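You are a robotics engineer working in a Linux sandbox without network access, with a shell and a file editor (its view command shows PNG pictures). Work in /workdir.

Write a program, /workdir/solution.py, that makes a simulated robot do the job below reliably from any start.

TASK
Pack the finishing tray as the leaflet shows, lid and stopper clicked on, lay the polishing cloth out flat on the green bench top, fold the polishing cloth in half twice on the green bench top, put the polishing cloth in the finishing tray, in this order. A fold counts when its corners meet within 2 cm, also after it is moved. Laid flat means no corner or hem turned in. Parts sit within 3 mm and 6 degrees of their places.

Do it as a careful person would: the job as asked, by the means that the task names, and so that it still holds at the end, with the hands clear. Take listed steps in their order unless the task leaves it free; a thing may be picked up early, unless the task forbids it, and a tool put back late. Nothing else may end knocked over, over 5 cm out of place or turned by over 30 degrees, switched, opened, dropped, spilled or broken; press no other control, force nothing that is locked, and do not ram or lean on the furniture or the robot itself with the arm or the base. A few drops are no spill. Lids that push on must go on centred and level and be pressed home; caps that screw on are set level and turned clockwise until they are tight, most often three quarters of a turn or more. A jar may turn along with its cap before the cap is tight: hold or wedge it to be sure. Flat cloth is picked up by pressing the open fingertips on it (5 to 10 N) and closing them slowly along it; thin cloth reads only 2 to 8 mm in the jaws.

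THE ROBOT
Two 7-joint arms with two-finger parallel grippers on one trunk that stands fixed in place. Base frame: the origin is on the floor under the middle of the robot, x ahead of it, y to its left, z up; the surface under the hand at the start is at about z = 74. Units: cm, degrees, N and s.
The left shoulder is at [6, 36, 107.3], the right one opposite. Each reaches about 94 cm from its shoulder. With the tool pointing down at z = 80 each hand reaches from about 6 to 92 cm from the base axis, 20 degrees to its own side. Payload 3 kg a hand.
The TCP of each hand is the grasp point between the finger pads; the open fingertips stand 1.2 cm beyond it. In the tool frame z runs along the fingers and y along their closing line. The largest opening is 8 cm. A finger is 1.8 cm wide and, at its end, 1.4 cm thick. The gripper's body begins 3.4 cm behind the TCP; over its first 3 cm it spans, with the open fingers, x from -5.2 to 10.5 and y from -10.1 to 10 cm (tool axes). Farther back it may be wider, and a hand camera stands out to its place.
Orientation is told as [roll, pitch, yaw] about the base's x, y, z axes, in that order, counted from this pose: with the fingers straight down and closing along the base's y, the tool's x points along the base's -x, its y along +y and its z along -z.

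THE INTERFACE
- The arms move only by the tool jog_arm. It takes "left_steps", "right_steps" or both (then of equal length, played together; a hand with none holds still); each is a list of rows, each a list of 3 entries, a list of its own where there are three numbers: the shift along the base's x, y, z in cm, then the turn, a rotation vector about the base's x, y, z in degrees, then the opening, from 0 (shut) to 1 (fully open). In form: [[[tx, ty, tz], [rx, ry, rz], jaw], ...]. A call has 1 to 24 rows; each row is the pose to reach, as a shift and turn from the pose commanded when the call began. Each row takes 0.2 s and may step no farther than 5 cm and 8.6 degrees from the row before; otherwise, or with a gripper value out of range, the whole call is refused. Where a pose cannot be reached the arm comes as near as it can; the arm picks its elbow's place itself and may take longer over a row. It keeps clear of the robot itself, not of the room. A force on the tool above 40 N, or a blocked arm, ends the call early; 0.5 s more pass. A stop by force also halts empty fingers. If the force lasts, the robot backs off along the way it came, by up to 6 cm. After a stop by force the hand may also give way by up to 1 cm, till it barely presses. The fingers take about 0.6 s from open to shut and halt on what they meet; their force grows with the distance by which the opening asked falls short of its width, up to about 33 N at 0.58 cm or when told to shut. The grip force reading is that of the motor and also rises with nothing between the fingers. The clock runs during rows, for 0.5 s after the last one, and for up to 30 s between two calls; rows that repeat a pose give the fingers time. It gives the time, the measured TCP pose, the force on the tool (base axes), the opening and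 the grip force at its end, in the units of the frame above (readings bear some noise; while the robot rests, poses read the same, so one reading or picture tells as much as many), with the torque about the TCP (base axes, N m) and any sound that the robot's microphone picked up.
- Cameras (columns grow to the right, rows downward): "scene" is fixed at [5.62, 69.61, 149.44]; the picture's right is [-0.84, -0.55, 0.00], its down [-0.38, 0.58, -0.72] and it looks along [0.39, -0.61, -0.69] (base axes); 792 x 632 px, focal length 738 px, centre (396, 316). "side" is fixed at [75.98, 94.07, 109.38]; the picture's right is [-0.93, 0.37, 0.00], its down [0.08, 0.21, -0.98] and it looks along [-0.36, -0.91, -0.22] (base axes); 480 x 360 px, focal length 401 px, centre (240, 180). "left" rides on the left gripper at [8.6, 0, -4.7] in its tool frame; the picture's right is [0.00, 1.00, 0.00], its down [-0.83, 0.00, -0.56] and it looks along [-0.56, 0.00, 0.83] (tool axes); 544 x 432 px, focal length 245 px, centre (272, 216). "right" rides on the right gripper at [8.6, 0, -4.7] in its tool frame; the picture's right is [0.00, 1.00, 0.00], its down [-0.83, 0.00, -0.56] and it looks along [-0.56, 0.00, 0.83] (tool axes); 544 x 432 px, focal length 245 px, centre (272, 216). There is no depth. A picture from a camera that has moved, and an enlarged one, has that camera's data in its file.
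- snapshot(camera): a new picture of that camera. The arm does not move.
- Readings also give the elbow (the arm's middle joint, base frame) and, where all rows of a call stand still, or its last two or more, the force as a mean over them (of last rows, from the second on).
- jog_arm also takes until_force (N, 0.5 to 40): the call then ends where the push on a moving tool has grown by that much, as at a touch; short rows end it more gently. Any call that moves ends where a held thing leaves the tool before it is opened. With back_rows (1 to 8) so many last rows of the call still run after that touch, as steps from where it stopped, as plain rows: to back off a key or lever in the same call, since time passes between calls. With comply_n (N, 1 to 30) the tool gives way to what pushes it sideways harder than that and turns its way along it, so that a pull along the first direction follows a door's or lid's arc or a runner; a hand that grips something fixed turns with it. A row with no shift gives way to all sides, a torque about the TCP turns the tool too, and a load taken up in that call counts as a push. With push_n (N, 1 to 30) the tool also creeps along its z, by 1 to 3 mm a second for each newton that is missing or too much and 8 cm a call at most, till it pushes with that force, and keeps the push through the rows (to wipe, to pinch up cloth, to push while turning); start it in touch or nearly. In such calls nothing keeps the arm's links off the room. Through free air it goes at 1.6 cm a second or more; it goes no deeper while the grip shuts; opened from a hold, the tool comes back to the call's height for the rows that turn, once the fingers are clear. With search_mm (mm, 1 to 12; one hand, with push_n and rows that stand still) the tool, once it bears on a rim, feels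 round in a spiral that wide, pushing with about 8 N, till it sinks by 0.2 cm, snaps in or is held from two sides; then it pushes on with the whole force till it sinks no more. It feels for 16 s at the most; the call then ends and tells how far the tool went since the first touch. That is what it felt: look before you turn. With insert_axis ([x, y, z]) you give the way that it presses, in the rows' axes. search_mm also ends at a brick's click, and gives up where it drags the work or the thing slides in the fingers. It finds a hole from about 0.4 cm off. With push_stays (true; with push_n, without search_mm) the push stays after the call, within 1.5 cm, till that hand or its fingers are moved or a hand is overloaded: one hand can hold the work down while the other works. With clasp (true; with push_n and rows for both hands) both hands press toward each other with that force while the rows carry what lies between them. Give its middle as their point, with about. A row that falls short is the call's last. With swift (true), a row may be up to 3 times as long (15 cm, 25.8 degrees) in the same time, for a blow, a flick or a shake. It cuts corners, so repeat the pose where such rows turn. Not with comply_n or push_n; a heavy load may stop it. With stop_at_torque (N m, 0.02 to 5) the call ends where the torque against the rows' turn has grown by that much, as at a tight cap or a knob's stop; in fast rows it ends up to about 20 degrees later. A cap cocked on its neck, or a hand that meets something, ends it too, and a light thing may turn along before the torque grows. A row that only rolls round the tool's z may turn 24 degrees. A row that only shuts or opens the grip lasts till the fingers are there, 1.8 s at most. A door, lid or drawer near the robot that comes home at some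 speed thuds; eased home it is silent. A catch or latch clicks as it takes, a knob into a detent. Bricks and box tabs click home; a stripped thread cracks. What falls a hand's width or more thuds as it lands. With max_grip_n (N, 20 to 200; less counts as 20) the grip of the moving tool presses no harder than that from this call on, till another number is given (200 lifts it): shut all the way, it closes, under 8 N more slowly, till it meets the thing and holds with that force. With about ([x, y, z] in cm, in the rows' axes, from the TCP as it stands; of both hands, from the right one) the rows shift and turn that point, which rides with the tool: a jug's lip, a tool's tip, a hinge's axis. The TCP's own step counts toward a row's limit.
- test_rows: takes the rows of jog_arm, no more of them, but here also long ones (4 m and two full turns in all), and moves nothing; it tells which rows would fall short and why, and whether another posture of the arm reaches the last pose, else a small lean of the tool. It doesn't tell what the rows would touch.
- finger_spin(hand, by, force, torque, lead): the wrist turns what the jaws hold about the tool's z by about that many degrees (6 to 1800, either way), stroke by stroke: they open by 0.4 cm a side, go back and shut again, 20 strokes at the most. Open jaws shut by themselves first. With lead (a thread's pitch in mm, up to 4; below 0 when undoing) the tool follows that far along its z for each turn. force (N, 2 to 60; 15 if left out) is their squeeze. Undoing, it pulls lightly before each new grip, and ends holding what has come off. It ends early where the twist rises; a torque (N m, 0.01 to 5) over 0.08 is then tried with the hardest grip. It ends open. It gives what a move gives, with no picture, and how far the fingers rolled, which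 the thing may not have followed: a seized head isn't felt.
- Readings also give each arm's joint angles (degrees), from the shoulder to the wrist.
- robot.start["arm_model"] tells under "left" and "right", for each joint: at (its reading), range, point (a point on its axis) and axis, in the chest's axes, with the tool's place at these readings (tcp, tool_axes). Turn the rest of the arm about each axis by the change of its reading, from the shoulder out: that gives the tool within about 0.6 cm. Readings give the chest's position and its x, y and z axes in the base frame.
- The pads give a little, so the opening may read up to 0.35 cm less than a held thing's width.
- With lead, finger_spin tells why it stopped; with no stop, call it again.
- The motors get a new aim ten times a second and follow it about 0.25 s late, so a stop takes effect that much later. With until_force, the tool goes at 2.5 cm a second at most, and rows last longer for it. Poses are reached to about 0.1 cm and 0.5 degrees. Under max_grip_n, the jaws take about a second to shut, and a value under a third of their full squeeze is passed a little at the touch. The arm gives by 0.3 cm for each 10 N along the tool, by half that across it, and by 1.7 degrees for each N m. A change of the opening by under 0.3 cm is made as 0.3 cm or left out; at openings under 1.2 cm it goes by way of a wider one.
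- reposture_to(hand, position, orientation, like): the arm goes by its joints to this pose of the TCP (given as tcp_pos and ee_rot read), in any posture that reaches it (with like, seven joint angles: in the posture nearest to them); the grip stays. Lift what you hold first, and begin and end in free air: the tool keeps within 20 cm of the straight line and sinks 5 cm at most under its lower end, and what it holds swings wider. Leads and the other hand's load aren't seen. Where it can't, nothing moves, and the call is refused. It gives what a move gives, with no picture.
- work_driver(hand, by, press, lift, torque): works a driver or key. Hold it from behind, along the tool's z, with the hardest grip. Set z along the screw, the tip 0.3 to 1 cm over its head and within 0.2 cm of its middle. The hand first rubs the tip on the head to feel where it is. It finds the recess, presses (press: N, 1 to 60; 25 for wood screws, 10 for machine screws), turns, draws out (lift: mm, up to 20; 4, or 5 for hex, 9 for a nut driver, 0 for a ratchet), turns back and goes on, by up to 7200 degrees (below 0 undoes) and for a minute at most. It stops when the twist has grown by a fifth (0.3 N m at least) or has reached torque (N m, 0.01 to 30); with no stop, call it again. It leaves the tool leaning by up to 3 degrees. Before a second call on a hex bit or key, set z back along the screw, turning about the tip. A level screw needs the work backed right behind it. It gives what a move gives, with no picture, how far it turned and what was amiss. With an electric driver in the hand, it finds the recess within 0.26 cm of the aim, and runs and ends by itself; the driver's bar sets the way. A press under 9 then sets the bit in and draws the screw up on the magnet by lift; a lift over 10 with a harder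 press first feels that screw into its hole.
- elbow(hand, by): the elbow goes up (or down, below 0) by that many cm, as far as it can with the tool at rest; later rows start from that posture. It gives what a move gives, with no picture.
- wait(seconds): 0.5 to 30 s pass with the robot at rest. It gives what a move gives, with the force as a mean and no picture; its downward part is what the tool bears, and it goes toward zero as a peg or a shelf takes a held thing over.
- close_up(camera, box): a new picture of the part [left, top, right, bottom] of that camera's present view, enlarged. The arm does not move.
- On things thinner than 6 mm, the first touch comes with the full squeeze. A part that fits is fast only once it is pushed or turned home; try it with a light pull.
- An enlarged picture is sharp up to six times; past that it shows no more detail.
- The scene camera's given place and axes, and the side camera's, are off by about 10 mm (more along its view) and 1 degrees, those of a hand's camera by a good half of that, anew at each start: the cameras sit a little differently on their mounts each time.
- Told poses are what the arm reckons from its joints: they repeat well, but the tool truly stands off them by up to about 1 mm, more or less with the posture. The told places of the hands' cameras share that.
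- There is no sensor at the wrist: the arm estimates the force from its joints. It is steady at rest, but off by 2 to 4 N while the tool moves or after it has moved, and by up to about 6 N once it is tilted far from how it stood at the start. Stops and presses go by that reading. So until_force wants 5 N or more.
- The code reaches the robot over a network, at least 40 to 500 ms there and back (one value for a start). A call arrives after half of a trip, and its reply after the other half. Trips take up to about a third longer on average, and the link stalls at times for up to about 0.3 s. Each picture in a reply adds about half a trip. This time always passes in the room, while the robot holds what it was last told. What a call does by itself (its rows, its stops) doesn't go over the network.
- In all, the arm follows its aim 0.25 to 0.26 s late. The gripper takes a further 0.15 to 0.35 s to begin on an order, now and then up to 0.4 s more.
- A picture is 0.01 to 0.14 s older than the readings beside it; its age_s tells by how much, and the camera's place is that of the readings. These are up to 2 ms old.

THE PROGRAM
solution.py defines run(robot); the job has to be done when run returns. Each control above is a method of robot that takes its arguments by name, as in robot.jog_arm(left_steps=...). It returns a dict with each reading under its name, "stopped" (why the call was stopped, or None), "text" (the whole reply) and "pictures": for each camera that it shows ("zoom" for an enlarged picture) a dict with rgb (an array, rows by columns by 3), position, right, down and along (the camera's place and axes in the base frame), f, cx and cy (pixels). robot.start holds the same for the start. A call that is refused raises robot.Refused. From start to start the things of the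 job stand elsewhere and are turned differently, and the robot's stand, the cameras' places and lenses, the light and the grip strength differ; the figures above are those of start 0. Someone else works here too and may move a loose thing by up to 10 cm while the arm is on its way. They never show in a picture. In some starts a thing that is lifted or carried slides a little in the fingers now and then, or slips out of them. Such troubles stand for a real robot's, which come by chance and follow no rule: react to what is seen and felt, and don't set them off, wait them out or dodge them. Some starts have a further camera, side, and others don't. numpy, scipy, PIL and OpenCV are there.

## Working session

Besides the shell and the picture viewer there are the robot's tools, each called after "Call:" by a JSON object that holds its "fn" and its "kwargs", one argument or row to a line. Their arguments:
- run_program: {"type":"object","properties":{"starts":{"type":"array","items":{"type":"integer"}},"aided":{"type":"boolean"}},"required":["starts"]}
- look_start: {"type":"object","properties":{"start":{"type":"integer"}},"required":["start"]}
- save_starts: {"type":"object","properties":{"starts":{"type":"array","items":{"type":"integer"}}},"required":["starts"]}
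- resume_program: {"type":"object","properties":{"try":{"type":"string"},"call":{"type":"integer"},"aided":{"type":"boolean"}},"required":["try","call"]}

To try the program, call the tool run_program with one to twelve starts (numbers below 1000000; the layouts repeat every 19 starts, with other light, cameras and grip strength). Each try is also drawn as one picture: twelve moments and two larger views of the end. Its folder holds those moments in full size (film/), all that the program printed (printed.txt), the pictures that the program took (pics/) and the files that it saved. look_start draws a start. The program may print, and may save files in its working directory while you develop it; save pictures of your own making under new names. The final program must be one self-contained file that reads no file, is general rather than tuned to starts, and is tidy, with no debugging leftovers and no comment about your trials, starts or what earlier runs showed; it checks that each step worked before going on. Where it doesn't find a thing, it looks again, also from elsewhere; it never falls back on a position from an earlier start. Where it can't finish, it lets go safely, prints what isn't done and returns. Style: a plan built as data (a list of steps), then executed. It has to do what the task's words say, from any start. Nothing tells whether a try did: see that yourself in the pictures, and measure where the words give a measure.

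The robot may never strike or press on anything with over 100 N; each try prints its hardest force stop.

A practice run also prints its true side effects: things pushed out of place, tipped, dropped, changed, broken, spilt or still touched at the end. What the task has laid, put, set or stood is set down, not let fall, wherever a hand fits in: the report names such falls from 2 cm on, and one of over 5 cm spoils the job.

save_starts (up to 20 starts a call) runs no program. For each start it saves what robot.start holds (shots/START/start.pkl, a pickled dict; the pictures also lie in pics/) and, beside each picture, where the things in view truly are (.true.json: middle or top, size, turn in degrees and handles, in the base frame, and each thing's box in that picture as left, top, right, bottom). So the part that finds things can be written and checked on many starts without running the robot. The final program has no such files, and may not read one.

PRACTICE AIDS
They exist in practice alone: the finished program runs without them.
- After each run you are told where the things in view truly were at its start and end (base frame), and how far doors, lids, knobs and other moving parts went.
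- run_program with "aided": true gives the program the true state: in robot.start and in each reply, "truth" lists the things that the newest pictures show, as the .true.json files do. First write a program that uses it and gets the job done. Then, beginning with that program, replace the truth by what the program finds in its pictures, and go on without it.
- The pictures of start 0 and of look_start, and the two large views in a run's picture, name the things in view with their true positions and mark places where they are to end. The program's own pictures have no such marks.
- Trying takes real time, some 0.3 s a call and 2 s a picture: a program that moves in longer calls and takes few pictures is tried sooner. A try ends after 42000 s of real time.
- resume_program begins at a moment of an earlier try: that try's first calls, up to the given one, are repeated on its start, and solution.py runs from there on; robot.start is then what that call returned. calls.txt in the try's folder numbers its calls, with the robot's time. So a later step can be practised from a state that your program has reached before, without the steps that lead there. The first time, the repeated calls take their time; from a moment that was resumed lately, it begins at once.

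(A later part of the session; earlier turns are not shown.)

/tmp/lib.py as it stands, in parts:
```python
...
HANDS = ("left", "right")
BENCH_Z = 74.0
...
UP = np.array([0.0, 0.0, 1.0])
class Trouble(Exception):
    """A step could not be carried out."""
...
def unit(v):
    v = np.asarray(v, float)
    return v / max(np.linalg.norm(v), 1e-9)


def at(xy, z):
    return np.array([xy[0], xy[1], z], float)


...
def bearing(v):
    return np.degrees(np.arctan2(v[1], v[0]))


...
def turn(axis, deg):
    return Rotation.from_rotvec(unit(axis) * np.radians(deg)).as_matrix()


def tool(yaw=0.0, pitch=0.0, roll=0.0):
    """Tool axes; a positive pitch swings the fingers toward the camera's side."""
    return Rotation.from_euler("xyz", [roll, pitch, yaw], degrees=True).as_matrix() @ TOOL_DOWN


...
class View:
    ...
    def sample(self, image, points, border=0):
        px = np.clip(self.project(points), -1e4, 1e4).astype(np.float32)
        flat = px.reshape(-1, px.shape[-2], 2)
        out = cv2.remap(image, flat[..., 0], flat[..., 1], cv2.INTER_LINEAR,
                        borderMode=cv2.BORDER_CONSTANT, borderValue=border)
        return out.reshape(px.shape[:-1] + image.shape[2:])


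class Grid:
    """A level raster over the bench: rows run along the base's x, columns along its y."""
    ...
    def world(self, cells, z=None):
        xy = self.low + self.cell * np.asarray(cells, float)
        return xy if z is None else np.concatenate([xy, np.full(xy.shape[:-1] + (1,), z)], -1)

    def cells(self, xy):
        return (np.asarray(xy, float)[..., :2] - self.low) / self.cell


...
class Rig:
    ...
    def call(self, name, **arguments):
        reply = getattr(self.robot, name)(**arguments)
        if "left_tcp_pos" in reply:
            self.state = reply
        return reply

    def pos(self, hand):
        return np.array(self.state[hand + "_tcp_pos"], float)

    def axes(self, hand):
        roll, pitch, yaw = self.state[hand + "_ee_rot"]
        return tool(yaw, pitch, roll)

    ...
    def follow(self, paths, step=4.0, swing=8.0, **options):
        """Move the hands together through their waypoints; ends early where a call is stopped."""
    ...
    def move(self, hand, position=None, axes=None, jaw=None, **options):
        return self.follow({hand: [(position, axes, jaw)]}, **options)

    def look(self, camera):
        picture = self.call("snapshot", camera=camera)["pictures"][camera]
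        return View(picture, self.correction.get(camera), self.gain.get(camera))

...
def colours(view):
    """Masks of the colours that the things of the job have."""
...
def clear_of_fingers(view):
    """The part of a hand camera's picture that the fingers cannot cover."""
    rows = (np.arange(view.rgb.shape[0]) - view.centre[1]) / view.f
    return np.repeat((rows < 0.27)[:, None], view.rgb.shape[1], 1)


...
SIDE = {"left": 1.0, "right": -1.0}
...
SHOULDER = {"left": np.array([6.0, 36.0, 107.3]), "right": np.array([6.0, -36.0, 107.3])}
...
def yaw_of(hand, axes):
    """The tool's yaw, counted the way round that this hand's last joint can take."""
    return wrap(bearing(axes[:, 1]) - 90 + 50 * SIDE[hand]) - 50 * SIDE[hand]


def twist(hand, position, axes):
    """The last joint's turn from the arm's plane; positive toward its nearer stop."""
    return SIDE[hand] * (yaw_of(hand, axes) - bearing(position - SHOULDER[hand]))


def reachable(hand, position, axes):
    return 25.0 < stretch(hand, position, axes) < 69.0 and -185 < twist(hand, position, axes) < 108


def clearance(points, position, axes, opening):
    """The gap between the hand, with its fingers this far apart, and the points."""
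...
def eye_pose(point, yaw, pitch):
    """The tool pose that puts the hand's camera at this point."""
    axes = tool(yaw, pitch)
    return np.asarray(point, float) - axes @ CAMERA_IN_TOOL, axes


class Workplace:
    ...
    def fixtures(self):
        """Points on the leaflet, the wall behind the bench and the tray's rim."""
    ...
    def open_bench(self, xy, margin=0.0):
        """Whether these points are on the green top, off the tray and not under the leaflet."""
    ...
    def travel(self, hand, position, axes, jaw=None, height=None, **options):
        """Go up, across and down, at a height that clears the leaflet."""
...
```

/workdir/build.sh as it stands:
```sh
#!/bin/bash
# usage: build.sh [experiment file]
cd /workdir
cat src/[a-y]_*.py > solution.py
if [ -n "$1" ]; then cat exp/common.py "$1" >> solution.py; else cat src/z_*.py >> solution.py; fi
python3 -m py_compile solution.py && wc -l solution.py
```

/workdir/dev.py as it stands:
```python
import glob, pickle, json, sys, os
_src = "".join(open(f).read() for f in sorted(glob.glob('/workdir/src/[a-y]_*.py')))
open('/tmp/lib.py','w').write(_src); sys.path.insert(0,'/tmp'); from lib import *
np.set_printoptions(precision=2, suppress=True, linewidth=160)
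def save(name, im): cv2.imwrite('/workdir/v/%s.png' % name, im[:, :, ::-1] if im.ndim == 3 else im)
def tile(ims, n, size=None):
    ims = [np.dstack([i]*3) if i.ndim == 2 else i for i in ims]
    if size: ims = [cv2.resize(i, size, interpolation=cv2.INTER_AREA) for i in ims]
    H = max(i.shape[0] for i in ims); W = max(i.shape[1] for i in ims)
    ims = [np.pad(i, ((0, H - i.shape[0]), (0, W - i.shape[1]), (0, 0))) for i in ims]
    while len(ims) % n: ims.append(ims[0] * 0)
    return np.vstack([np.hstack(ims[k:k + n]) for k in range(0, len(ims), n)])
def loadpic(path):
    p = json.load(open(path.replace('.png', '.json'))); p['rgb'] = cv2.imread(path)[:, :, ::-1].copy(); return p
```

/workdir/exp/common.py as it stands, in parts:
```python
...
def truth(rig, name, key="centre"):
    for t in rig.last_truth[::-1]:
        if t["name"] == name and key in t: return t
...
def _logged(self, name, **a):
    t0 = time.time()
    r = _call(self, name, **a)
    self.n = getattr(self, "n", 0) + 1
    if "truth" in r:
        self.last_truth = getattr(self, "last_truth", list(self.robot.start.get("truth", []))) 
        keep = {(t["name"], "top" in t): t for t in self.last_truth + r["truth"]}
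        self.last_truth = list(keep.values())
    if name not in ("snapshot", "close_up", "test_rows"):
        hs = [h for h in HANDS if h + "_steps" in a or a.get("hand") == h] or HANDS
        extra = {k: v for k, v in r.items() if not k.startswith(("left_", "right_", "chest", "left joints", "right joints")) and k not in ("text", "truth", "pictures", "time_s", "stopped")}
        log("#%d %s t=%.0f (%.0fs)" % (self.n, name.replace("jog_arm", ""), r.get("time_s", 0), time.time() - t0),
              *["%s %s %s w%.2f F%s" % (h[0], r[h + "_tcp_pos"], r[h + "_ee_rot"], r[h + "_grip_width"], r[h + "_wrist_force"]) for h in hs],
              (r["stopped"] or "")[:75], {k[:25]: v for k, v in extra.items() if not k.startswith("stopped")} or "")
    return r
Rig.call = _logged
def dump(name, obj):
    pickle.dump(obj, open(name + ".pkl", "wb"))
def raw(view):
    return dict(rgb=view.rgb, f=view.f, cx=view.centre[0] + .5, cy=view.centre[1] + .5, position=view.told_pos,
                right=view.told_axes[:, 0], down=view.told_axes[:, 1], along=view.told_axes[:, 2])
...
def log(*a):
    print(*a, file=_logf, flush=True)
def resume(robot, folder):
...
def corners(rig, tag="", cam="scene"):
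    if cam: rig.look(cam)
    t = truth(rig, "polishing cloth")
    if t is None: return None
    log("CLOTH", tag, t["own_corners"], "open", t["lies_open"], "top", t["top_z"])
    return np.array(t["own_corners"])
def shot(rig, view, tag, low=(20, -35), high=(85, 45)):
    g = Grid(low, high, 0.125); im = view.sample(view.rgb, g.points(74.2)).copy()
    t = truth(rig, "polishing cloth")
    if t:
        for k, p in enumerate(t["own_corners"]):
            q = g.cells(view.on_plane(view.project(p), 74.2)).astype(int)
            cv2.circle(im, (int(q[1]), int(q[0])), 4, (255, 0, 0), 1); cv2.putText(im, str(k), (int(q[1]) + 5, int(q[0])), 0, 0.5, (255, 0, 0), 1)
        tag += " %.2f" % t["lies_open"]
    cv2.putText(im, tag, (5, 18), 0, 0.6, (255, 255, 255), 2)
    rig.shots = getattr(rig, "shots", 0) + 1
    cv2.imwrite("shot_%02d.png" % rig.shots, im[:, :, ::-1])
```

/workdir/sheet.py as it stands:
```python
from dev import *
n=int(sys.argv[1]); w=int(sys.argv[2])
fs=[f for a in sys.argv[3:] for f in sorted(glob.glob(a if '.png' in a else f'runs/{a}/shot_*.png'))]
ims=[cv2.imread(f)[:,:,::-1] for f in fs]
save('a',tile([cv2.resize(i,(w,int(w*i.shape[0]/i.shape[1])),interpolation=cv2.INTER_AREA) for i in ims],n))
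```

```bash
cd /workdir && tail -32 runs/008_start0/calls.txt | cut -c1-150; cut -c1-170 runs/008_start0/log.txt | head -24
```

```text
175 311.1 s wait
176 315.1 s jog_arm
177 317.6 s jog_arm
178 320.8 s jog_arm
179 323.7 s jog_arm
180 327.4 s jog_arm
181 327.5 s snapshot
182 331.0 s jog_arm
183 335.1 s jog_arm
184 338.3 s jog_arm
185 341.3 s jog_arm
186 345.0 s jog_arm
187 345.1 s snapshot
188 349.3 s jog_arm
189 352.8 s jog_arm
190 356.0 s jog_arm
191 358.9 s jog_arm
192 362.6 s jog_arm
193 362.7 s snapshot
194 366.3 s jog_arm
195 370.4 s jog_arm
196 373.6 s jog_arm
197 376.6 s jog_arm
198 380.3 s jog_arm
199 380.4 s snapshot
200 383.8 s jog_arm
201 388.1 s jog_arm
202 391.3 s jog_arm
203 394.3 s jog_arm
204 398.0 s jog_arm
205 398.0 s snapshot
206 402.2 s jog_arm
#2  t=315 (14s) r [44.09, -48.03, 116.04] [0.3, -0.1, -0.2] w8.00 F[-0.3, -0.3, 0.4]  
#3  t=318 (9s) l [45.02, -8.0, 117.94] [-0.1, 0.0, -135.3] w0.20 F[-1.1, 0.3, -0.2] r [43.95, -39.95, 115.99] [0.2, -0.1, 0.3] w8.00 F[-1.5, -1.6, 1.3]  
#4  t=321 (13s) l [44.95, 10.81, 94.7] [-0.1, 0.2, -135.4] w0.20 F[0.6, 0.4, 0.3]  
#5  t=324 (13s) l [44.99, 33.0, 78.05] [-0.1, 0.1, -135.4] w0.20 F[0.0, 0.3, 1.1]  
#6  t=327 (14s) r [46.62, 4.66, 105.87] [-0.5, 28.2, 29.5] w8.00 F[-1.1, 1.6, 0.0]  
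CLOTH  [[42.2, 14.9, 76.1], [46.2, 34.2, 76.8], [43.5, 10.5, 74.1], [55.4, -1.5, 74.3]] open 0.36 top 80.0
#8  t=331 (14s) l [45.03, 19.96, 100.04] [-0.3, -0.2, -135.2] w0.20 F[-0.4, 0.3, 0.1] r [44.01, -40.07, 116.09] [-0.1, -0.2, 0.4] w8.00 F[-0.2, -1.1, 1.2]  
#9  t=335 (14s) l [44.99, -7.94, 117.94] [-0.1, 0.3, -90.4] w0.20 F[-0.8, 0.2, -0.1] r [44.0, -39.88, 115.85] [0.1, -0.2, -0.2] w8.00 F[1.0, -1.2, 1.8]  
#10  t=338 (11s) l [44.99, 10.86, 94.68] [0.0, 0.3, -90.0] w0.20 F[0.2, 0.3, 0.7]  
#11  t=341 (11s) l [44.97, 32.97, 78.01] [0.3, 0.4, -90.1] w0.20 F[-1.1, -1.4, -0.3]  
#12  t=345 (13s) r [46.7, 4.57, 105.86] [0.1, 28.4, 30.0] w8.00 F[-0.7, 0.4, -0.1]  
CLOTH  [[44.5, 6.8, 77.1], [45.0, 34.6, 76.7], [39.5, 7.5, 75.3], [47.5, 1.1, 74.1]] open 0.32 top 80.0
#14  t=349 (14s) l [45.0, 20.03, 100.01] [0.0, 0.3, -90.1] w0.20 F[-0.5, 0.6, -0.3] r [43.95, -39.88, 115.93] [-0.1, -0.1, 0.0] w8.00 F[-0.2, -0.9, 0.3]  
#15  t=353 (12s) l [45.01, -7.98, 117.99] [0.2, 0.1, -45.3] w0.20 F[-0.2, 0.8, -1.1] r [43.99, -39.92, 115.97] [-0.1, -0.1, 0.0] w8.00 F[-0.6, -0.1, -0.9]  
#16  t=356 (12s) l [45.03, 10.86, 94.66] [0.2, 0.1, -44.9] w0.20 F[-0.3, 0.9, 0.8]  
#17  t=359 (12s) l [44.97, 32.98, 78.06] [0.1, 0.0, -45.0] w0.20 F[-0.8, 0.2, 0.8]  
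#18  t=363 (13s) r [46.67, 4.47, 105.85] [0.3, 28.2, 30.4] w8.00 F[-1.0, 1.1, -0.4]  
CLOTH  [[48.4, 7.1, 75.8], [43.9, 34.0, 76.7], [43.6, 5.1, 74.7], [44.4, 3.3, 74.1]] open 0.31 top 79.4
#20  t=366 (13s) l [45.04, 20.03, 100.01] [0.2, 0.2, -45.0] w0.20 F[-0.7, 0.9, 0.8] r [43.95, -39.96, 116.01] [0.2, -0.1, -0.1] w8.00 F[-0.8, -1.5, 0.1]  
#21  t=370 (14s) l [44.96, -8.05, 117.95] [0.1, 0.0, -0.2] w0.20 F[-0.4, 1.1, 0.0] r [44.04, -39.89, 116.03] [-0.3, -0.3, -0.2] w8.00 F[0.8, -0.4, 1.1]  
#22  t=374 (11s) l [45.0, 10.9, 94.68] [0.1, 0.0, -0.2] w0.20 F[-1.4, 0.4, 1.4]  
#23  t=377 (12s) l [44.99, 33.02, 78.07] [0.0, 0.0, -0.3] w0.20 F[0.7, 0.6, 0.5]  
#24  t=380 (13s) r [46.66, 4.57, 105.84] [-0.2, 28.1, 29.7] w8.00 F[-0.9, 1.5, 0.0]  
CLOTH  [[53.5, 9.5, 74.1], [43.6, 33.1, 76.7], [48.5, 8.7, 75.4], [38.8, 4.4, 74.1]] open 0.38 top 79.4
```

```bash
cd /workdir && cat > src/g_sheet.py <<'E'


# ---------------------------------------------------------------- the cloth's outline

CLOTH_SIDE = 28.0
SPACING = 0.25


def across(v):
    """The level vector turned a quarter turn to the left."""
    return np.stack([-v[..., 1], v[..., 0]], -1)


class Outline:
    """The cloth's edge on the bench, anticlockwise from above, from several views."""

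    def __init__(self, views, site, z=BENCH_Z + 0.1):
        self.grid = grid = Grid(site.bench[0] - 3, site.bench[1], 0.125)
        points = grid.points(z)
        seen = np.array([v.sample(clear_of_fingers(v).astype(np.float32), points) > 0.99 for v in views])
        hits = np.array([v.sample(colours(v)["yellow"].astype(np.float32), points) > 0.5 for v in views]) & seen
        common = (hits == seen).all(0) & seen.any(0)
        common = ndimage.binary_opening(common, np.ones((3, 3)))
        labels, _ = ndimage.label(common)
        sizes = np.bincount(labels[site.open_bench(points) & common], minlength=1)
        if sizes.max() * grid.cell ** 2 < 60:
            raise Trouble("the cloth is not in sight")
        self.mask = ndimage.binary_fill_holes(labels == sizes.argmax())
        self.area = self.mask.sum() * grid.cell ** 2
        self.centre = grid.world(np.argwhere(self.mask).mean(0))
        loop = max(cv2.findContours(self.mask.astype(np.uint8), cv2.RETR_EXTERNAL, cv2.CHAIN_APPROX_NONE)[0], key=len)
        loop = ndimage.gaussian_filter1d(grid.world(loop[:, 0, ::-1]), 1.5, 0, mode="wrap")
        loop = loop if cv2.contourArea(loop.astype(np.float32), True) > 0 else loop[::-1]
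        loop = np.vstack([loop, loop[:1]])
        run = np.r_[0, np.cumsum(np.linalg.norm(np.diff(loop, axis=0), axis=1))]
        self.edge = np.column_stack([np.interp(np.arange(0, run[-1], SPACING), run, loop[:, k]) for k in (0, 1)])
        blur = ndimage.distance_transform_edt(ndimage.binary_closing(hits.any(0))) * grid.cell
        self.raised = ndimage.map_coordinates(blur, grid.cells(self.edge).T, order=1)

    def ahead(self, cm):
        return np.roll(self.edge, -int(round(cm / SPACING)), 0)

    def angles(self, near=0.75, far=3.5):
        """The inner angle at each point of the edge, in degrees."""
        onward, back = self.ahead(far) - self.ahead(near), self.ahead(-far) - self.ahead(-near)
        return (bearing(back.T) - bearing(onward.T)) % 360

    def tips(self, widest=150.0):
        """Indices of the edge's convex points."""
        sharp = self.angles(0.0, 2.0)
        return np.flatnonzero((sharp == ndimage.minimum_filter1d(sharp, 21, mode="wrap")) & (sharp < widest))

    def inward(self, index):
        return unit(unit(self.ahead(3.0)[index] - self.edge[index]) + unit(self.ahead(-3.0)[index] - self.edge[index]))
E
cat >> exp/common.py <<'E'
def cloth_views(rig, site, c):
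    views = []
    rig.follow({h: [(at(rig.pos(h), max(rig.pos(h)[2], 92.0)), None, None)] for h in HANDS})
    for dx, z, pitch in ((0, 118, 21), (-18, 116, -2)):
        rig.follow({h: [(*eye_pose([max(c[0] + dx, 22), c[1] + 18 * SIDE[h], z], 0, pitch), 1.0)] for h in HANDS})
        views += [rig.look(h) for h in HANDS]
    return views
def survey_cloth(rig, site, c, tag):
    views = cloth_views(rig, site, c)
    C = corners(rig, tag, cam=None)
    rig.looks = getattr(rig, "looks", 0) + 1
    dump("look_%02d" % rig.looks, dict(views=[(raw(v), rig.correction[h]) for v, h in zip(views, HANDS * 2)], truth=truth(rig, "polishing cloth")))
    o = Outline(views, site)
    draw(rig, views[0], o, tag)
    return o, C
def draw(rig, view, o, tag, marks=()):
    g = Grid(o.centre - 24, o.centre + 24, 0.1); im = view.sample(view.rgb, g.points(74.1)).copy()
    P = lambda p: tuple(int(v) for v in g.cells(p)[::-1])
    for p, r in zip(o.edge, o.raised): cv2.circle(im, P(p), 1, (0, 255, 255) if r < 0.35 else (255, 0, 255), -1)
    A = o.angles()
    for i in o.tips(): cv2.putText(im, "%.0f" % A[i], P(o.edge[i]), 0, 0.5, (255, 255, 255), 1)
    t = truth(rig, "polishing cloth")
    if t:
        for k, p in enumerate(t["own_corners"]):
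            cv2.circle(im, P(np.array(p)), 5, (255, 0, 0), 1 if p[2] < 74.4 else 2); cv2.putText(im, str(k), P(np.array(p) + [1.5, 0.6, 0]), 0, 0.5, (255, 0, 0), 1)
        tag += " %.2f" % t["lies_open"]
    for p in marks: cv2.drawMarker(im, P(np.array(p)), (0, 0, 255), 0, 14, 2)
    cv2.putText(im, tag + " A%.0f" % o.area, (5, 18), 0, 0.6, (255, 255, 255), 2)
    rig.shots = getattr(rig, "shots", 0) + 1
    cv2.imwrite("shot_%02d.png" % rig.shots, im[:, :, ::-1])
def pinch(rig, hands, w0, force=7.0):
    n = 8
    rows = [[[0, 0, 0], [0, 0, 0], w0 / 8]] * 4 + [[[0, 0, 0], [0, 0, 0], float(j)] for j in np.linspace(w0 / 8, 0, n + 1)[1:]] + [[[0, 0, 0], [0, 0, 0], 0.0]] * 2
    for h in hands: rig.jaw[h] = 0.0
    return rig.call("jog_arm", **{h + "_steps": rows for h in hands}, push_n=force)
def pull_taut(rig, limit=42.0, force=6.0):
    while True:
        l, r = rig.pos("left"), rig.pos("right"); d = np.linalg.norm(l - r); u = unit(l - r)
        if d > limit: return d
        rep = rig.follow({"left": [(l + u * 4.0, None, None)], "right": [(r - u * 4.0, None, None)]}, step=0.2, until_force=force)
        if rep["stopped"]: return np.linalg.norm(rig.pos("left") - rig.pos("right"))
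E
cat > exp/c3.py <<'E'
def run(robot):
    rig, site = resume(robot, "006_start0")
    C = corners(rig, cam="right")
    p = C[2] + [1.3, 0.3, 0]
    site.travel("right", at(p, 84), tool(15), 0.6)
    rig.move("right", at(p, 75.7), step=1.5)
    pinch(rig, ["right"], 4.8)
    rig.look("right")
    rig.follow({"left": [(np.array([40, 20, 108.]), None, None)], "right": [(np.array([40, 0, 108.]), tool(0), None)]}, step=2.5)
    corners(rig)
    rig.follow({"left": [(np.array([30, 10, 108.]), tool(-45), None)], "right": [(np.array([30, -10, 108.]), tool(45), None)]}, step=2.5)
    d = pull_taut(rig); log("d", d)
    corners(rig); rig.look("left"); rig.look("side")
E
./build.sh exp/c3.py
```

```text
1123 solution.py
```

Call:
{"fn": "resume_program", "kwargs": {
  "try": "008_start0",
  "call": 187,
  "aided": true
}}

```text
start 0: the program crashed; ended at 352 s after 6 calls; force stops 0; side effects: polishing cloth is still touched; picture: runs/009_start0/film.png
truly, at the start (base frame, cm): wax tin middle [37.1, 35.8, 76.0], turned -122.0 degrees; teak oil bottle middle [62.5, 32.5, 78.1], turned 125.0 degrees; cork rubbing block middle [49.5, 9.6, 75.8], turned -16.0 degrees; wax tin lid middle [39.0, 20.8, 74.6], turned 173.0 degrees; bottle stopper middle [46.8, 15.8, 75.2], turned 102.0 degrees; polishing cloth middle [69.9, 19.3, 75.8], its own corners [[64.9, 27.5, 74.2], [57.7, 20.6, 74.1], [79.7, 15.6, 74.1], [72.0, 25.3, 74.1]], 27% lying open; green bench top top [58.5, -10.0, 74.0], turned -90.0 degrees; finishing tray top [43.5, -43.0, 74.6], turned -90.0 degrees; leaflet middle [74.0, -16.7, 87.3], turned -91.0 degrees; finishing tray middle [47.0, -43.0, 75.4], turned -90.0 degrees
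truly, at the end (base frame, cm): wax tin middle [58.2, -36.0, 77.2], turned -143.0 degrees; teak oil bottle middle [58.2, -43.7, 79.3], turned 150.0 degrees; cork rubbing block middle [58.0, -51.2, 77.0], turned 88.0 degrees; wax tin lid middle [58.2, -36.0, 79.1], turned 152.0 degrees; bottle stopper middle [58.2, -43.7, 83.5], turned -1.0 degrees; polishing cloth middle [46.2, 13.9, 75.8], its own corners [[44.5, 6.8, 77.1], [45.0, 34.6, 76.7], [39.5, 7.5, 75.3], [47.5, 1.1, 74.1]], 32% lying open; green bench top top [58.5, -10.0, 74.0], turned -90.0 degrees; finishing tray top [43.5, -43.1, 74.6], turned -91.0 degrees; leaflet middle [74.0, -16.7, 87.3], turned -91.0 degrees
Traceback (most recent call last):
  File "solution.py", line 1115, in run
    site.travel("right", at(p, 84), tool(15), 0.6)
    ~~~~~~~~~~~^^^^^^^^^^^^^^^^^^^^^^^^^^^^^^^^^^^
  File "solution.py", line 624, in travel
    self.recover(hand, position, axes)
    ~~~~~~~~~~~~^^^^^^^^^^^^^^^^^^^^^^
  File "solution.py", line 638, in recover
    raise Trouble(f"the {hand} hand cannot reach {np.round(position)}")
<run_path>.Trouble: the right hand cannot reach [41.  8. 84.]
```

```bash
cd /workdir; cut -c1-260 runs/009_start0/log.txt; cat runs/009_start0/calls.txt | tail -5
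```

```text
CLOTH  [[44.5, 6.8, 77.1], [45.0, 34.6, 76.7], [39.5, 7.5, 75.3], [47.5, 1.1, 74.1]] open 0.32 top 80.0
#3  t=348 (8s) r [40.75, 7.76, 100.4] [0.0, -0.2, 15.0] w4.80 F[-1.3, -1.3, 1.2]  {'right hand out of reach, ': 'row 7 (row 7: the arm would meet the other arm; short by 1.8 cm and 0.0 degrees)'}
#4  t=350 (5s) r [40.7, 7.88, 100.32] [0.0, -0.1, 15.0] w4.80 F[-0.3, 0.1, 0.4]  
#5 reposture_to t=351 (3s) r [40.73, 7.78, 99.97] [0.0, -0.1, 15.0] w4.80 F[-0.2, 0.0, 0.1]  
#6  t=352 (3s) r [40.75, 7.81, 99.77] [0.0, -0.1, 15.0] w4.80 F[-0.1, 0.7, 2.7]  {'right hand out of reach, ': 'row 1 (row 1: the arm would meet the other arm; short by 3.7 cm and 0.0 degrees)'}
189 346.2 s snapshot
190 348.4 s jog_arm
191 349.9 s jog_arm
192 350.8 s reposture_to
193 351.5 s jog_arm
```

```bash
cd /workdir && ls runs/009_start0/film | tail -3; python3 sheet.py 2 700 $(ls runs/009_start0/film/*.png | tail -2)
```

```text
09_345s.png
10_352s.png
11_352s.png
```

View /workdir/v/a.png

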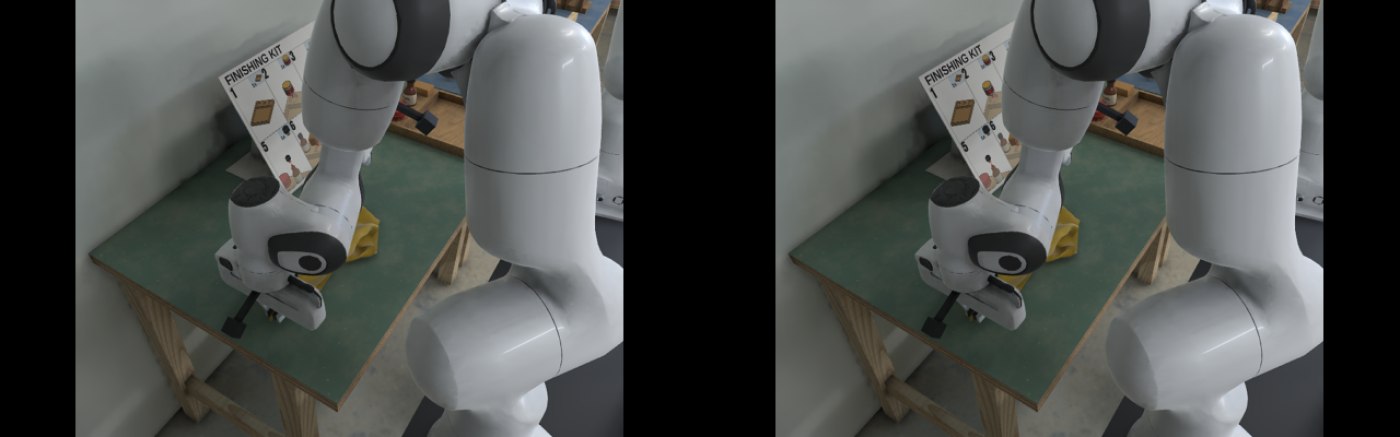

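```bash
cd /workdir && python3 - <<'E'
s=open('exp/common.py').read()
s=s.replace('''"%s %s %s w%.2f F%s" % (h[0], r[h + "_tcp_pos"], r[h + "_ee_rot"], r[h + "_grip_width"], r[h + "_wrist_force"])''','''"%s %s %s w%.2f F%s e%.0f" % (h[0], r[h + "_tcp_pos"], [round(v) for v in r[h + "_ee_rot"]], r[h + "_grip_width"], r[h + "_wrist_force"], lean(self, h))''')
s=s.replace("def dump(name", '''def lean(rig, h):
    wrist = rig.pos(h) - 20.7 * rig.axes(h)[:, 2] - SHOULDER[h]
    return SIDE[h] * (np.array(rig.state[h + "_elbow"]) - SHOULDER[h])[:2] @ across(unit(wrist[:2]))
def tidy_elbows(rig):
    for h in HANDS:
        if lean(rig, h) < -3: rig.call("elbow", hand=h, by=20)
def dump(name''')
s=s.replace('(r["stopped"] or "")[:75]','(r["stopped"] or "")[:40]')
open('exp/common.py','w').write(s)
s=open('exp/c3.py').read()
s=s.replace('    p = C[2]','    tidy_elbows(rig)\n    p = C[2]')
open('exp/c3.py','w').write(s)
E
./build.sh exp/c3.py
```

```text
1130 solution.py
```

Call:
{"fn": "resume_program", "kwargs": {
  "try": "008_start0",
  "call": 187,
  "aided": true
}}

```text
start 0: the program ran to its end; ended at 372 s after 15 calls; force stops 0; side effects: polishing cloth is still touched; picture: runs/010_start0/film.png
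truly, at the start (base frame, cm): wax tin middle [37.1, 35.8, 76.0], turned -122.0 degrees; teak oil bottle middle [62.5, 32.5, 78.1], turned 125.0 degrees; cork rubbing block middle [49.5, 9.6, 75.8], turned -16.0 degrees; wax tin lid middle [39.0, 20.8, 74.6], turned 173.0 degrees; bottle stopper middle [46.8, 15.8, 75.2], turned 102.0 degrees; polishing cloth middle [69.9, 19.3, 75.8], its own corners [[64.9, 27.5, 74.2], [57.7, 20.6, 74.1], [79.7, 15.6, 74.1], [72.0, 25.3, 74.1]], 27% lying open; green bench top top [58.5, -10.0, 74.0], turned -90.0 degrees; finishing tray top [43.5, -43.0, 74.6], turned -90.0 degrees; leaflet middle [74.0, -16.7, 87.3], turned -91.0 degrees; finishing tray middle [47.0, -43.0, 75.4], turned -90.0 degrees
truly, at the end (base frame, cm): wax tin middle [58.2, -36.0, 77.2], turned -143.0 degrees; teak oil bottle middle [58.2, -43.7, 79.3], turned 150.0 degrees; cork rubbing block middle [58.0, -51.2, 77.0], turned 88.0 degrees; wax tin lid middle [58.2, -36.0, 79.1], turned 152.0 degrees; bottle stopper middle [58.2, -43.7, 83.5], turned -1.0 degrees; polishing cloth middle [31.1, -6.1, 102.9], its own corners [[32.0, -10.0, 95.3], [29.0, 15.9, 106.8], [30.5, -14.2, 109.4], [27.5, -17.6, 90.8]], 16% lying open; green bench top top [58.5, -10.0, 74.0], turned -90.0 degrees; finishing tray top [43.5, -43.1, 74.6], turned -91.0 degrees
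```

```bash
cd /workdir; cut -c1-260 runs/010_start0/log.txt; python3 sheet.py 3 544 'runs/010_start0/pics/*.png'
```

```text
CLOTH  [[44.5, 6.8, 77.1], [45.0, 34.6, 76.7], [39.5, 7.5, 75.3], [47.5, 1.1, 74.1]] open 0.32 top 80.0
#3 elbow t=348 (5s) l [44.99, 32.98, 78.01] [0, 0, -90] w0.20 F[-1.1, -0.4, 0.1] e-2  {'left hand out of reach, a': 'row 1'}
#4  t=351 (13s) r [40.78, 7.83, 83.95] [0, 0, 15] w4.80 F[1.0, 0.0, 0.6] e11  
#5  t=353 (7s) r [40.8, 7.89, 75.72] [0, 0, 15] w4.80 F[1.4, -0.5, 2.5] e12  
#6  t=359 (28s) r [40.88, 7.92, 75.44] [0, 0, 15] w0.28 F[-0.7, 0.1, 7.3] e12  
#8  t=363 (17s) l [40.02, 20.03, 107.98] [0, 0, -90] w0.20 F[-0.5, 1.4, -0.8] e0 r [39.91, -0.08, 107.73] [0, 0, 0] w0.28 F[-0.8, -1.1, 0.1] e-7  
CLOTH  [[44.2, 0.1, 103.3], [40.1, 21.6, 106.7], [40.6, 0.0, 109.0], [36.7, -2.0, 91.2]] open 0.18 top 109.7
#10  t=365 (9s) l [29.95, 9.95, 108.04] [0, 0, -45] w0.20 F[-1.6, 0.0, -0.2] e-8 r [29.98, -9.98, 108.04] [0, 0, 45] w0.28 F[0.7, 0.1, -0.4] e-13  
#11  t=369 (20s) l [29.96, 13.92, 108.08] [0, 0, -45] w0.24 F[0.0, -1.4, 0.3] e-7 r [29.99, -13.96, 108.0] [0, 0, 45] w0.28 F[-0.2, 1.3, 0.7] e-13  
#12  t=371 (8s) l [29.99, 14.82, 108.13] [0, 0, -45] w0.20 F[0.0, -5.5, 1.2] e-7 r [29.97, -14.77, 108.15] [0, -1, 45] w0.28 F[0.2, 5.2, -0.7] e-12 stopped in row 7 (left hand): the force  
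d 29.590013518077345
CLOTH  [[32.1, -10.0, 95.3], [29.0, 15.9, 106.8], [30.5, -14.2, 109.4], [27.7, -17.8, 90.8]] open 0.16 top 109.9
```

View /workdir/v/a.png

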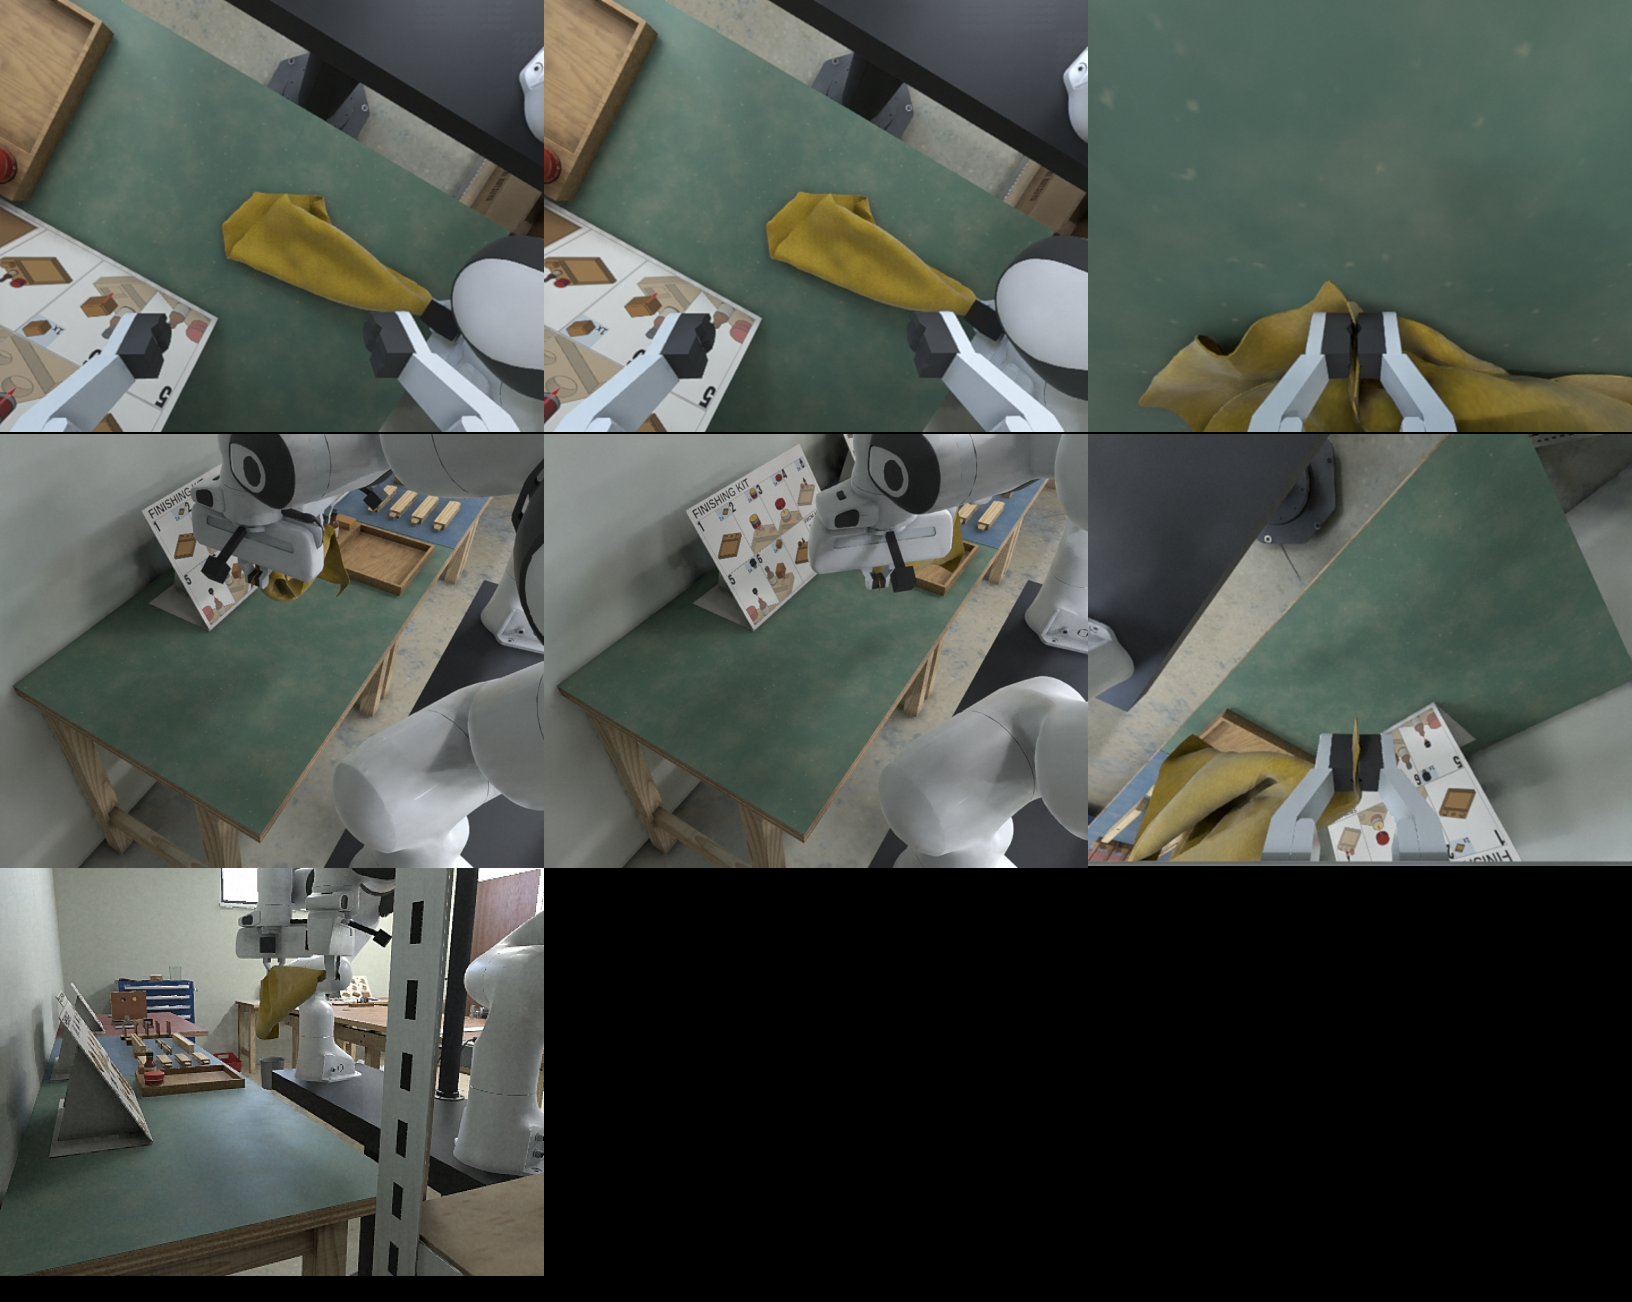

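```bash
cd /workdir && sed -i 's/^CLOTH_SIDE = 28.0/CLOTH_SIDE = 30.0/' src/g_sheet.py && cat >> exp/common.py <<'E'
def hand_points(position, axes):
    loc = [[x, y, z] for x in (-3.6, 3.6) for y in np.linspace(-10.3, 10.3, 7) for z in (-3.4, -7, -11)]
    loc += [[x, y, z] for x in (-5.4, 7, 10.8) for y in (-3, 3) for z in (-3.4, -10)]
    loc += [[6.5 * np.cos(a), 6.5 * np.sin(a), z] for a in np.arange(8) * np.pi / 4 for z in (-12, -20, -28)]
    return position + np.array(loc) @ axes.T
def pair_poses(site, spots):
    """spots: {hand: (xy, inward)}"""
    obs = site.fixtures(); opts = {}
    for h, (xy, n) in spots.items():
        opts[h] = []
        for off in (0, 20, -20, 45, -45, 70, -70):
            for flip in (0, 180):
                for pitch in (0, -20, 20):
                    ax = tool(bearing(n) + flip + off, pitch); p = at(xy, 75.3 + 0.9 * abs(np.sin(np.radians(pitch))) - 1.2 * (1 - np.cos(np.radians(pitch))))
                    if reachable(h, p, ax) and clearance(obs, p, ax, 5) > 0.6:
                        opts[h].append((abs(off) / 30 + abs(pitch) / 10 + abs(twist(h, p, ax) + 40) / 150, p, ax))
        opts[h].sort(key=lambda o: o[0])
    if len(spots) == 1:
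        h, = spots
        return {h: opts[h][0][1:]} if opts[h] else None
    best = None
    for a in opts["left"][:14]:
        for b in opts["right"][:14]:
            if best is None or a[0] + b[0] < best[0]:
                if clearance(hand_points(a[1], a[2]), b[1], b[2], 5) > 3.0: best = (a[0] + b[0], a, b)
    return best and {"left": best[1][1:], "right": best[2][1:]}
def go_both(rig, poses, jaw, z=90.0):
    legs = {}
    for h, (p, ax) in poses.items():
        y0, y1 = yaw_of(h, rig.axes(h)), yaw_of(h, ax)
        mid = tool((y0 + y1) / 2)
        wide = at(p[:2] + [-4, 7 * SIDE[h]], 100.0)
        legs[h] = [((rig.pos(h) + wide) / 2, mid, jaw), (wide, ax, jaw), (at(p, 84), ax, jaw)]
    rig.follow(legs); tidy_elbows(rig)
    return rig.follow({h: [(p + UP * 0.4, ax, jaw)] for h, (p, ax) in poses.items()}, step=1.5)
def lay_path(a, b, H, z_end=76.3, n=14):
    t = np.linspace(0, 1, n + 1)[1:]
    s = 0.5 * t + 0.5 * (1 - (1 - t) ** 2)
    return [at(a + k * (b - a), z_end + (H - z_end + 75.2) * np.sqrt(1 - k)) for k in s]
def lay_pair(rig, site, d, y0, yaws=(-45, 45), away=False):
    front, foot = site.bench[0][0], site.leaflet[:, 0].min()
    H = min(CLOTH_SIDE ** 2 / max(d + 3, 1), 42 - d / 2, 32) if not 24 < d < 30.5 else 29.0
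    xs = (max(front - 2, 23), foot - 8) if away else (foot - 1.0, max(front + 2.5, 23))
    off = {h: np.array([0, SIDE[h] * d / 2, 0]) for h in HANDS}
    rig.follow({h: [(np.array([xs[0], y0, 75.2 + H + 2]) + off[h], tool(y), None)] for h, y in zip(HANDS, yaws)}, step=2.0)
    tidy_elbows(rig)
    path = lay_path(np.array([xs[0], y0]), np.array([xs[1], y0]), H + 1)
    rig.follow({h: [(p + off[h], None, None) for p in path] for h in HANDS}, step=4.5)
    return np.array([xs[1] + (-14 if away else 14), y0])
def release(rig, hands=HANDS, w=4.5):
    rig.follow({h: [(None, None, w / 16), (None, None, w / 8), (None, None, w / 8), (rig.pos(h) + UP * 4, None, None), (rig.pos(h) + UP * 12 + [-2, 3 * SIDE[h], 0], None, None)] for h in hands}, step=2.5)
def choose(site, o):
    A = o.angles(); T = o.tips()
    flat = ndimage.uniform_filter1d(o.raised, 25, mode="wrap")
    q = np.exp(-0.5 * ((A - 90) / 18) ** 2) / (1 + (flat / 0.6) ** 2)
    pairs = []
    for i in T:
        for j in T:
            d = np.linalg.norm(o.edge[i] - o.edge[j])
            if o.edge[i][1] > o.edge[j][1] and 16 < d < 38:
                pairs.append(((q[i] + 0.3) * (q[j] + 0.3) * (1 + np.exp(-0.5 * ((d - 29) / 2) ** 2)) * min(1, d / 25), i, j))
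    for s, i, j in sorted(pairs, reverse=True):
        poses = pair_poses(site, {h: (o.edge[k] + 1.8 * o.inward(k), o.inward(k)) for h, k in zip(HANDS, (i, j))})
        if poses: return poses
def stretch_round(rig, site, o, y0, away=False):
    poses = choose(site, o)
    marks = [p for p, _ in poses.values()]
    f = "shot_%02d.png" % rig.shots; im = cv2.imread(f); g = Grid(o.centre - 24, o.centre + 24, 0.1)
    for p in marks: cv2.drawMarker(im, tuple(int(v) for v in g.cells(p)[::-1]), (255, 0, 0), 0, 14, 2)
    cv2.imwrite(f, im)
    go_both(rig, poses, 4.5 / 8); pinch(rig, HANDS, 4.5)
    l, r = rig.pos("left"), rig.pos("right"); d = np.linalg.norm(l - r) - 1
    spin = 90 - bearing(l - r); x = site.leaflet[:, 0].min() - 12
    mid = (l + r) / 2
    yaws = [float(np.clip(SIDE[h] * (yaw_of(h, rig.axes(h)) + spin), -150, 30)) * SIDE[h] for h in HANDS]
    rig.follow({h: [(rig.pos(h) + UP * 6 + 0.5 * unit(mid - rig.pos(h)), None, None),
                    (at((mid + at((x, y0), 0)) / 2 + turn(UP, spin / 2) @ (rig.pos(h) - mid) * 0.96, 98), turn(UP, spin / 2) @ rig.axes(h), None),
                    (np.array([x, y0 + SIDE[h] * d / 2, 110]), tool(y), None)] for h, y in zip(HANDS, yaws)}, step=2.5)
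    tidy_elbows(rig)
    d = pull_taut(rig) - 1.5; log("d", d + 1.5); corners(rig, "hang", cam="side")
    c = lay_pair(rig, site, d, y0, yaws, away)
    release(rig)
    return c
E
cat > exp/c4.py <<'E'
def run(robot):
    rig, site = resume(robot, "006_start0")
    tidy_elbows(rig)
    c = lay_pair(rig, site, 28.0, 0.0); release(rig)
    for k in range(4):
        o, C = survey_cloth(rig, site, c, "r%d" % k)
        log("calls", rig.n)
        if o.area > 840 or k == 3: break
        c = stretch_round(rig, site, o, 0.0)
E
./build.sh exp/c4.py; tail -1 runs/010_start0/calls.txt
```

```text
1208 solution.py
202 371.5 s snapshot
```

Call:
{"fn": "resume_program", "kwargs": {
  "try": "010_start0",
  "call": 199,
  "aided": true
}}

```text
start 0: the program crashed; ended at 429 s after 31 calls; force stops 1, the hardest at 40 N; side effects: none; picture: runs/011_start0/film.png
truly, at the start (base frame, cm): wax tin middle [37.1, 35.8, 76.0], turned -122.0 degrees; teak oil bottle middle [62.5, 32.5, 78.1], turned 125.0 degrees; cork rubbing block middle [49.5, 9.6, 75.8], turned -16.0 degrees; wax tin lid middle [39.0, 20.8, 74.6], turned 173.0 degrees; bottle stopper middle [46.8, 15.8, 75.2], turned 102.0 degrees; polishing cloth middle [69.9, 19.3, 75.8], its own corners [[64.9, 27.5, 74.2], [57.7, 20.6, 74.1], [79.7, 15.6, 74.1], [72.0, 25.3, 74.1]], 27% lying open; green bench top top [58.5, -10.0, 74.0], turned -90.0 degrees; finishing tray top [43.5, -43.0, 74.6], turned -90.0 degrees; leaflet middle [74.0, -16.7, 87.3], turned -91.0 degrees; finishing tray middle [47.0, -43.0, 75.4], turned -90.0 degrees
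truly, at the end (base frame, cm): wax tin middle [58.2, -36.0, 77.2], turned -143.0 degrees; teak oil bottle middle [58.2, -43.7, 79.3], turned 150.0 degrees; cork rubbing block middle [58.0, -51.2, 77.0], turned 88.0 degrees; wax tin lid middle [58.2, -36.0, 79.1], turned 152.0 degrees; bottle stopper middle [58.2, -43.7, 83.5], turned -1.0 degrees; polishing cloth middle [33.5, -5.8, 75.0], its own corners [[38.6, -11.8, 74.1], [30.2, 15.8, 75.1], [30.9, -13.0, 76.6], [38.5, -18.5, 74.1]], 34% lying open; green bench top top [58.5, -10.0, 74.0], turned -90.0 degrees; finishing tray top [43.5, -43.1, 74.6], turned -91.0 degrees; finishing tray middle [47.0, -43.2, 75.4], turned -91.0 degrees; leaflet middle [74.0, -16.7, 87.3], turned -91.0 degrees
Traceback (most recent call last):
  File "solution.py", line 1205, in run
    o, C = survey_cloth(rig, site, c, "r%d" % k)
           ~~~~~~~~~~~~^^^^^^^^^^^^^^^^^^^^^^^^^
  File "solution.py", line 1088, in survey_cloth
    o = Outline(views, site)
  File "solution.py", line 981, in __init__
    raise Trouble("the cloth is not in sight")
<run_path>.Trouble: the cloth is not in sight
```

```bash
cd /workdir; grep -E "CLOTH|^d |calls|reach|left the" runs/011_start0/log.txt | cut -c1-260; python3 sheet.py 4 400 011_start0
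```

```text
#2 elbow t=373 (4s) l [30.0, 14.84, 108.1] [0, 0, -45] w0.20 F[-1.0, -5.5, 1.1] e-3  {'left hand out of reach, a': 'row 1'}
#3 elbow t=374 (5s) r [30.0, -14.76, 108.1] [0, 0, 45] w0.28 F[-0.7, 3.7, 1.3] e-6  {'right hand out of reach, ': 'row 1'}
CLOTH r0 [[38.6, -11.8, 74.1], [30.2, 15.8, 75.1], [31.0, -12.9, 76.7], [38.5, -18.5, 74.1]] open 0.34 top 77.6
calls 13
#15 elbow t=400 (1s) r [29.81, -16.01, 83.96] [0, 0, 35] w4.52 F[-1.1, 0.3, -0.1] e-2  {'right hand out of reach, ': 'row 1'}
d 44.98001111605021
CLOTH hang [[38.6, -11.8, 74.1], [30.2, 15.8, 75.1], [30.9, -13.0, 76.6], [38.5, -18.5, 74.1]] open 0.34 top 77.6
#24  t=426 (2s) l [30.04, 21.81, 79.57] [0, 0, -65] w4.48 F[-0.7, 0.1, 0.5] e3 r [30.04, -21.78, 79.61] [0, 0, 37] w4.48 F[-1.1, 0.2, -0.9] e3  {'left hand out of reach, a': 'row 5 (row 5: joint 4 at its end (1 is at the shoulder); short by 0.8 cm and 0.0 degr
#25  t=426 (1s) l [30.1, 21.76, 79.6] [0, 0, -65] w4.48 F[-0.9, 0.6, 0.5] e3 r [30.03, -21.78, 79.61] [0, 0, 37] w4.48 F[-0.7, -0.5, -0.6] e3  {'left hand out of reach, a': 'row 1 (row 1: joint 4 at its end (1 is at the shoulder); short by 3.1 cm and 0.0 degre
#26  t=428 (1s) l [30.1, 21.77, 79.69] [0, 0, -65] w4.80 F[-0.7, 0.1, 0.7] e3 r [30.03, -21.78, 79.61] [0, 0, 37] w4.80 F[-0.1, 0.2, -0.7] e3  {'left hand out of reach, a': 'row 1 (row 1: joint 4 at its end (1 is at the shoulder); short by 3.6 cm and 7.0 degre
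#29  t=429 (1s) l [30.1, 21.77, 79.69] [0, 0, -65] w8.00 F[-0.7, 0.1, 0.7] e3 r [30.03, -21.78, 79.61] [0, 0, 37] w8.00 F[0.1, 0.2, -0.6] e3  {'left hand out of reach, a': 'row 1 (row 1: joint 4 at its end (1 is at the shoulder); short by 3.6 cm and 7.0 degree
CLOTH r1 [[38.6, -11.8, 74.1], [30.2, 15.8, 75.1], [30.9, -13.0, 76.6], [38.5, -18.5, 74.1]] open 0.34 top 77.6
```

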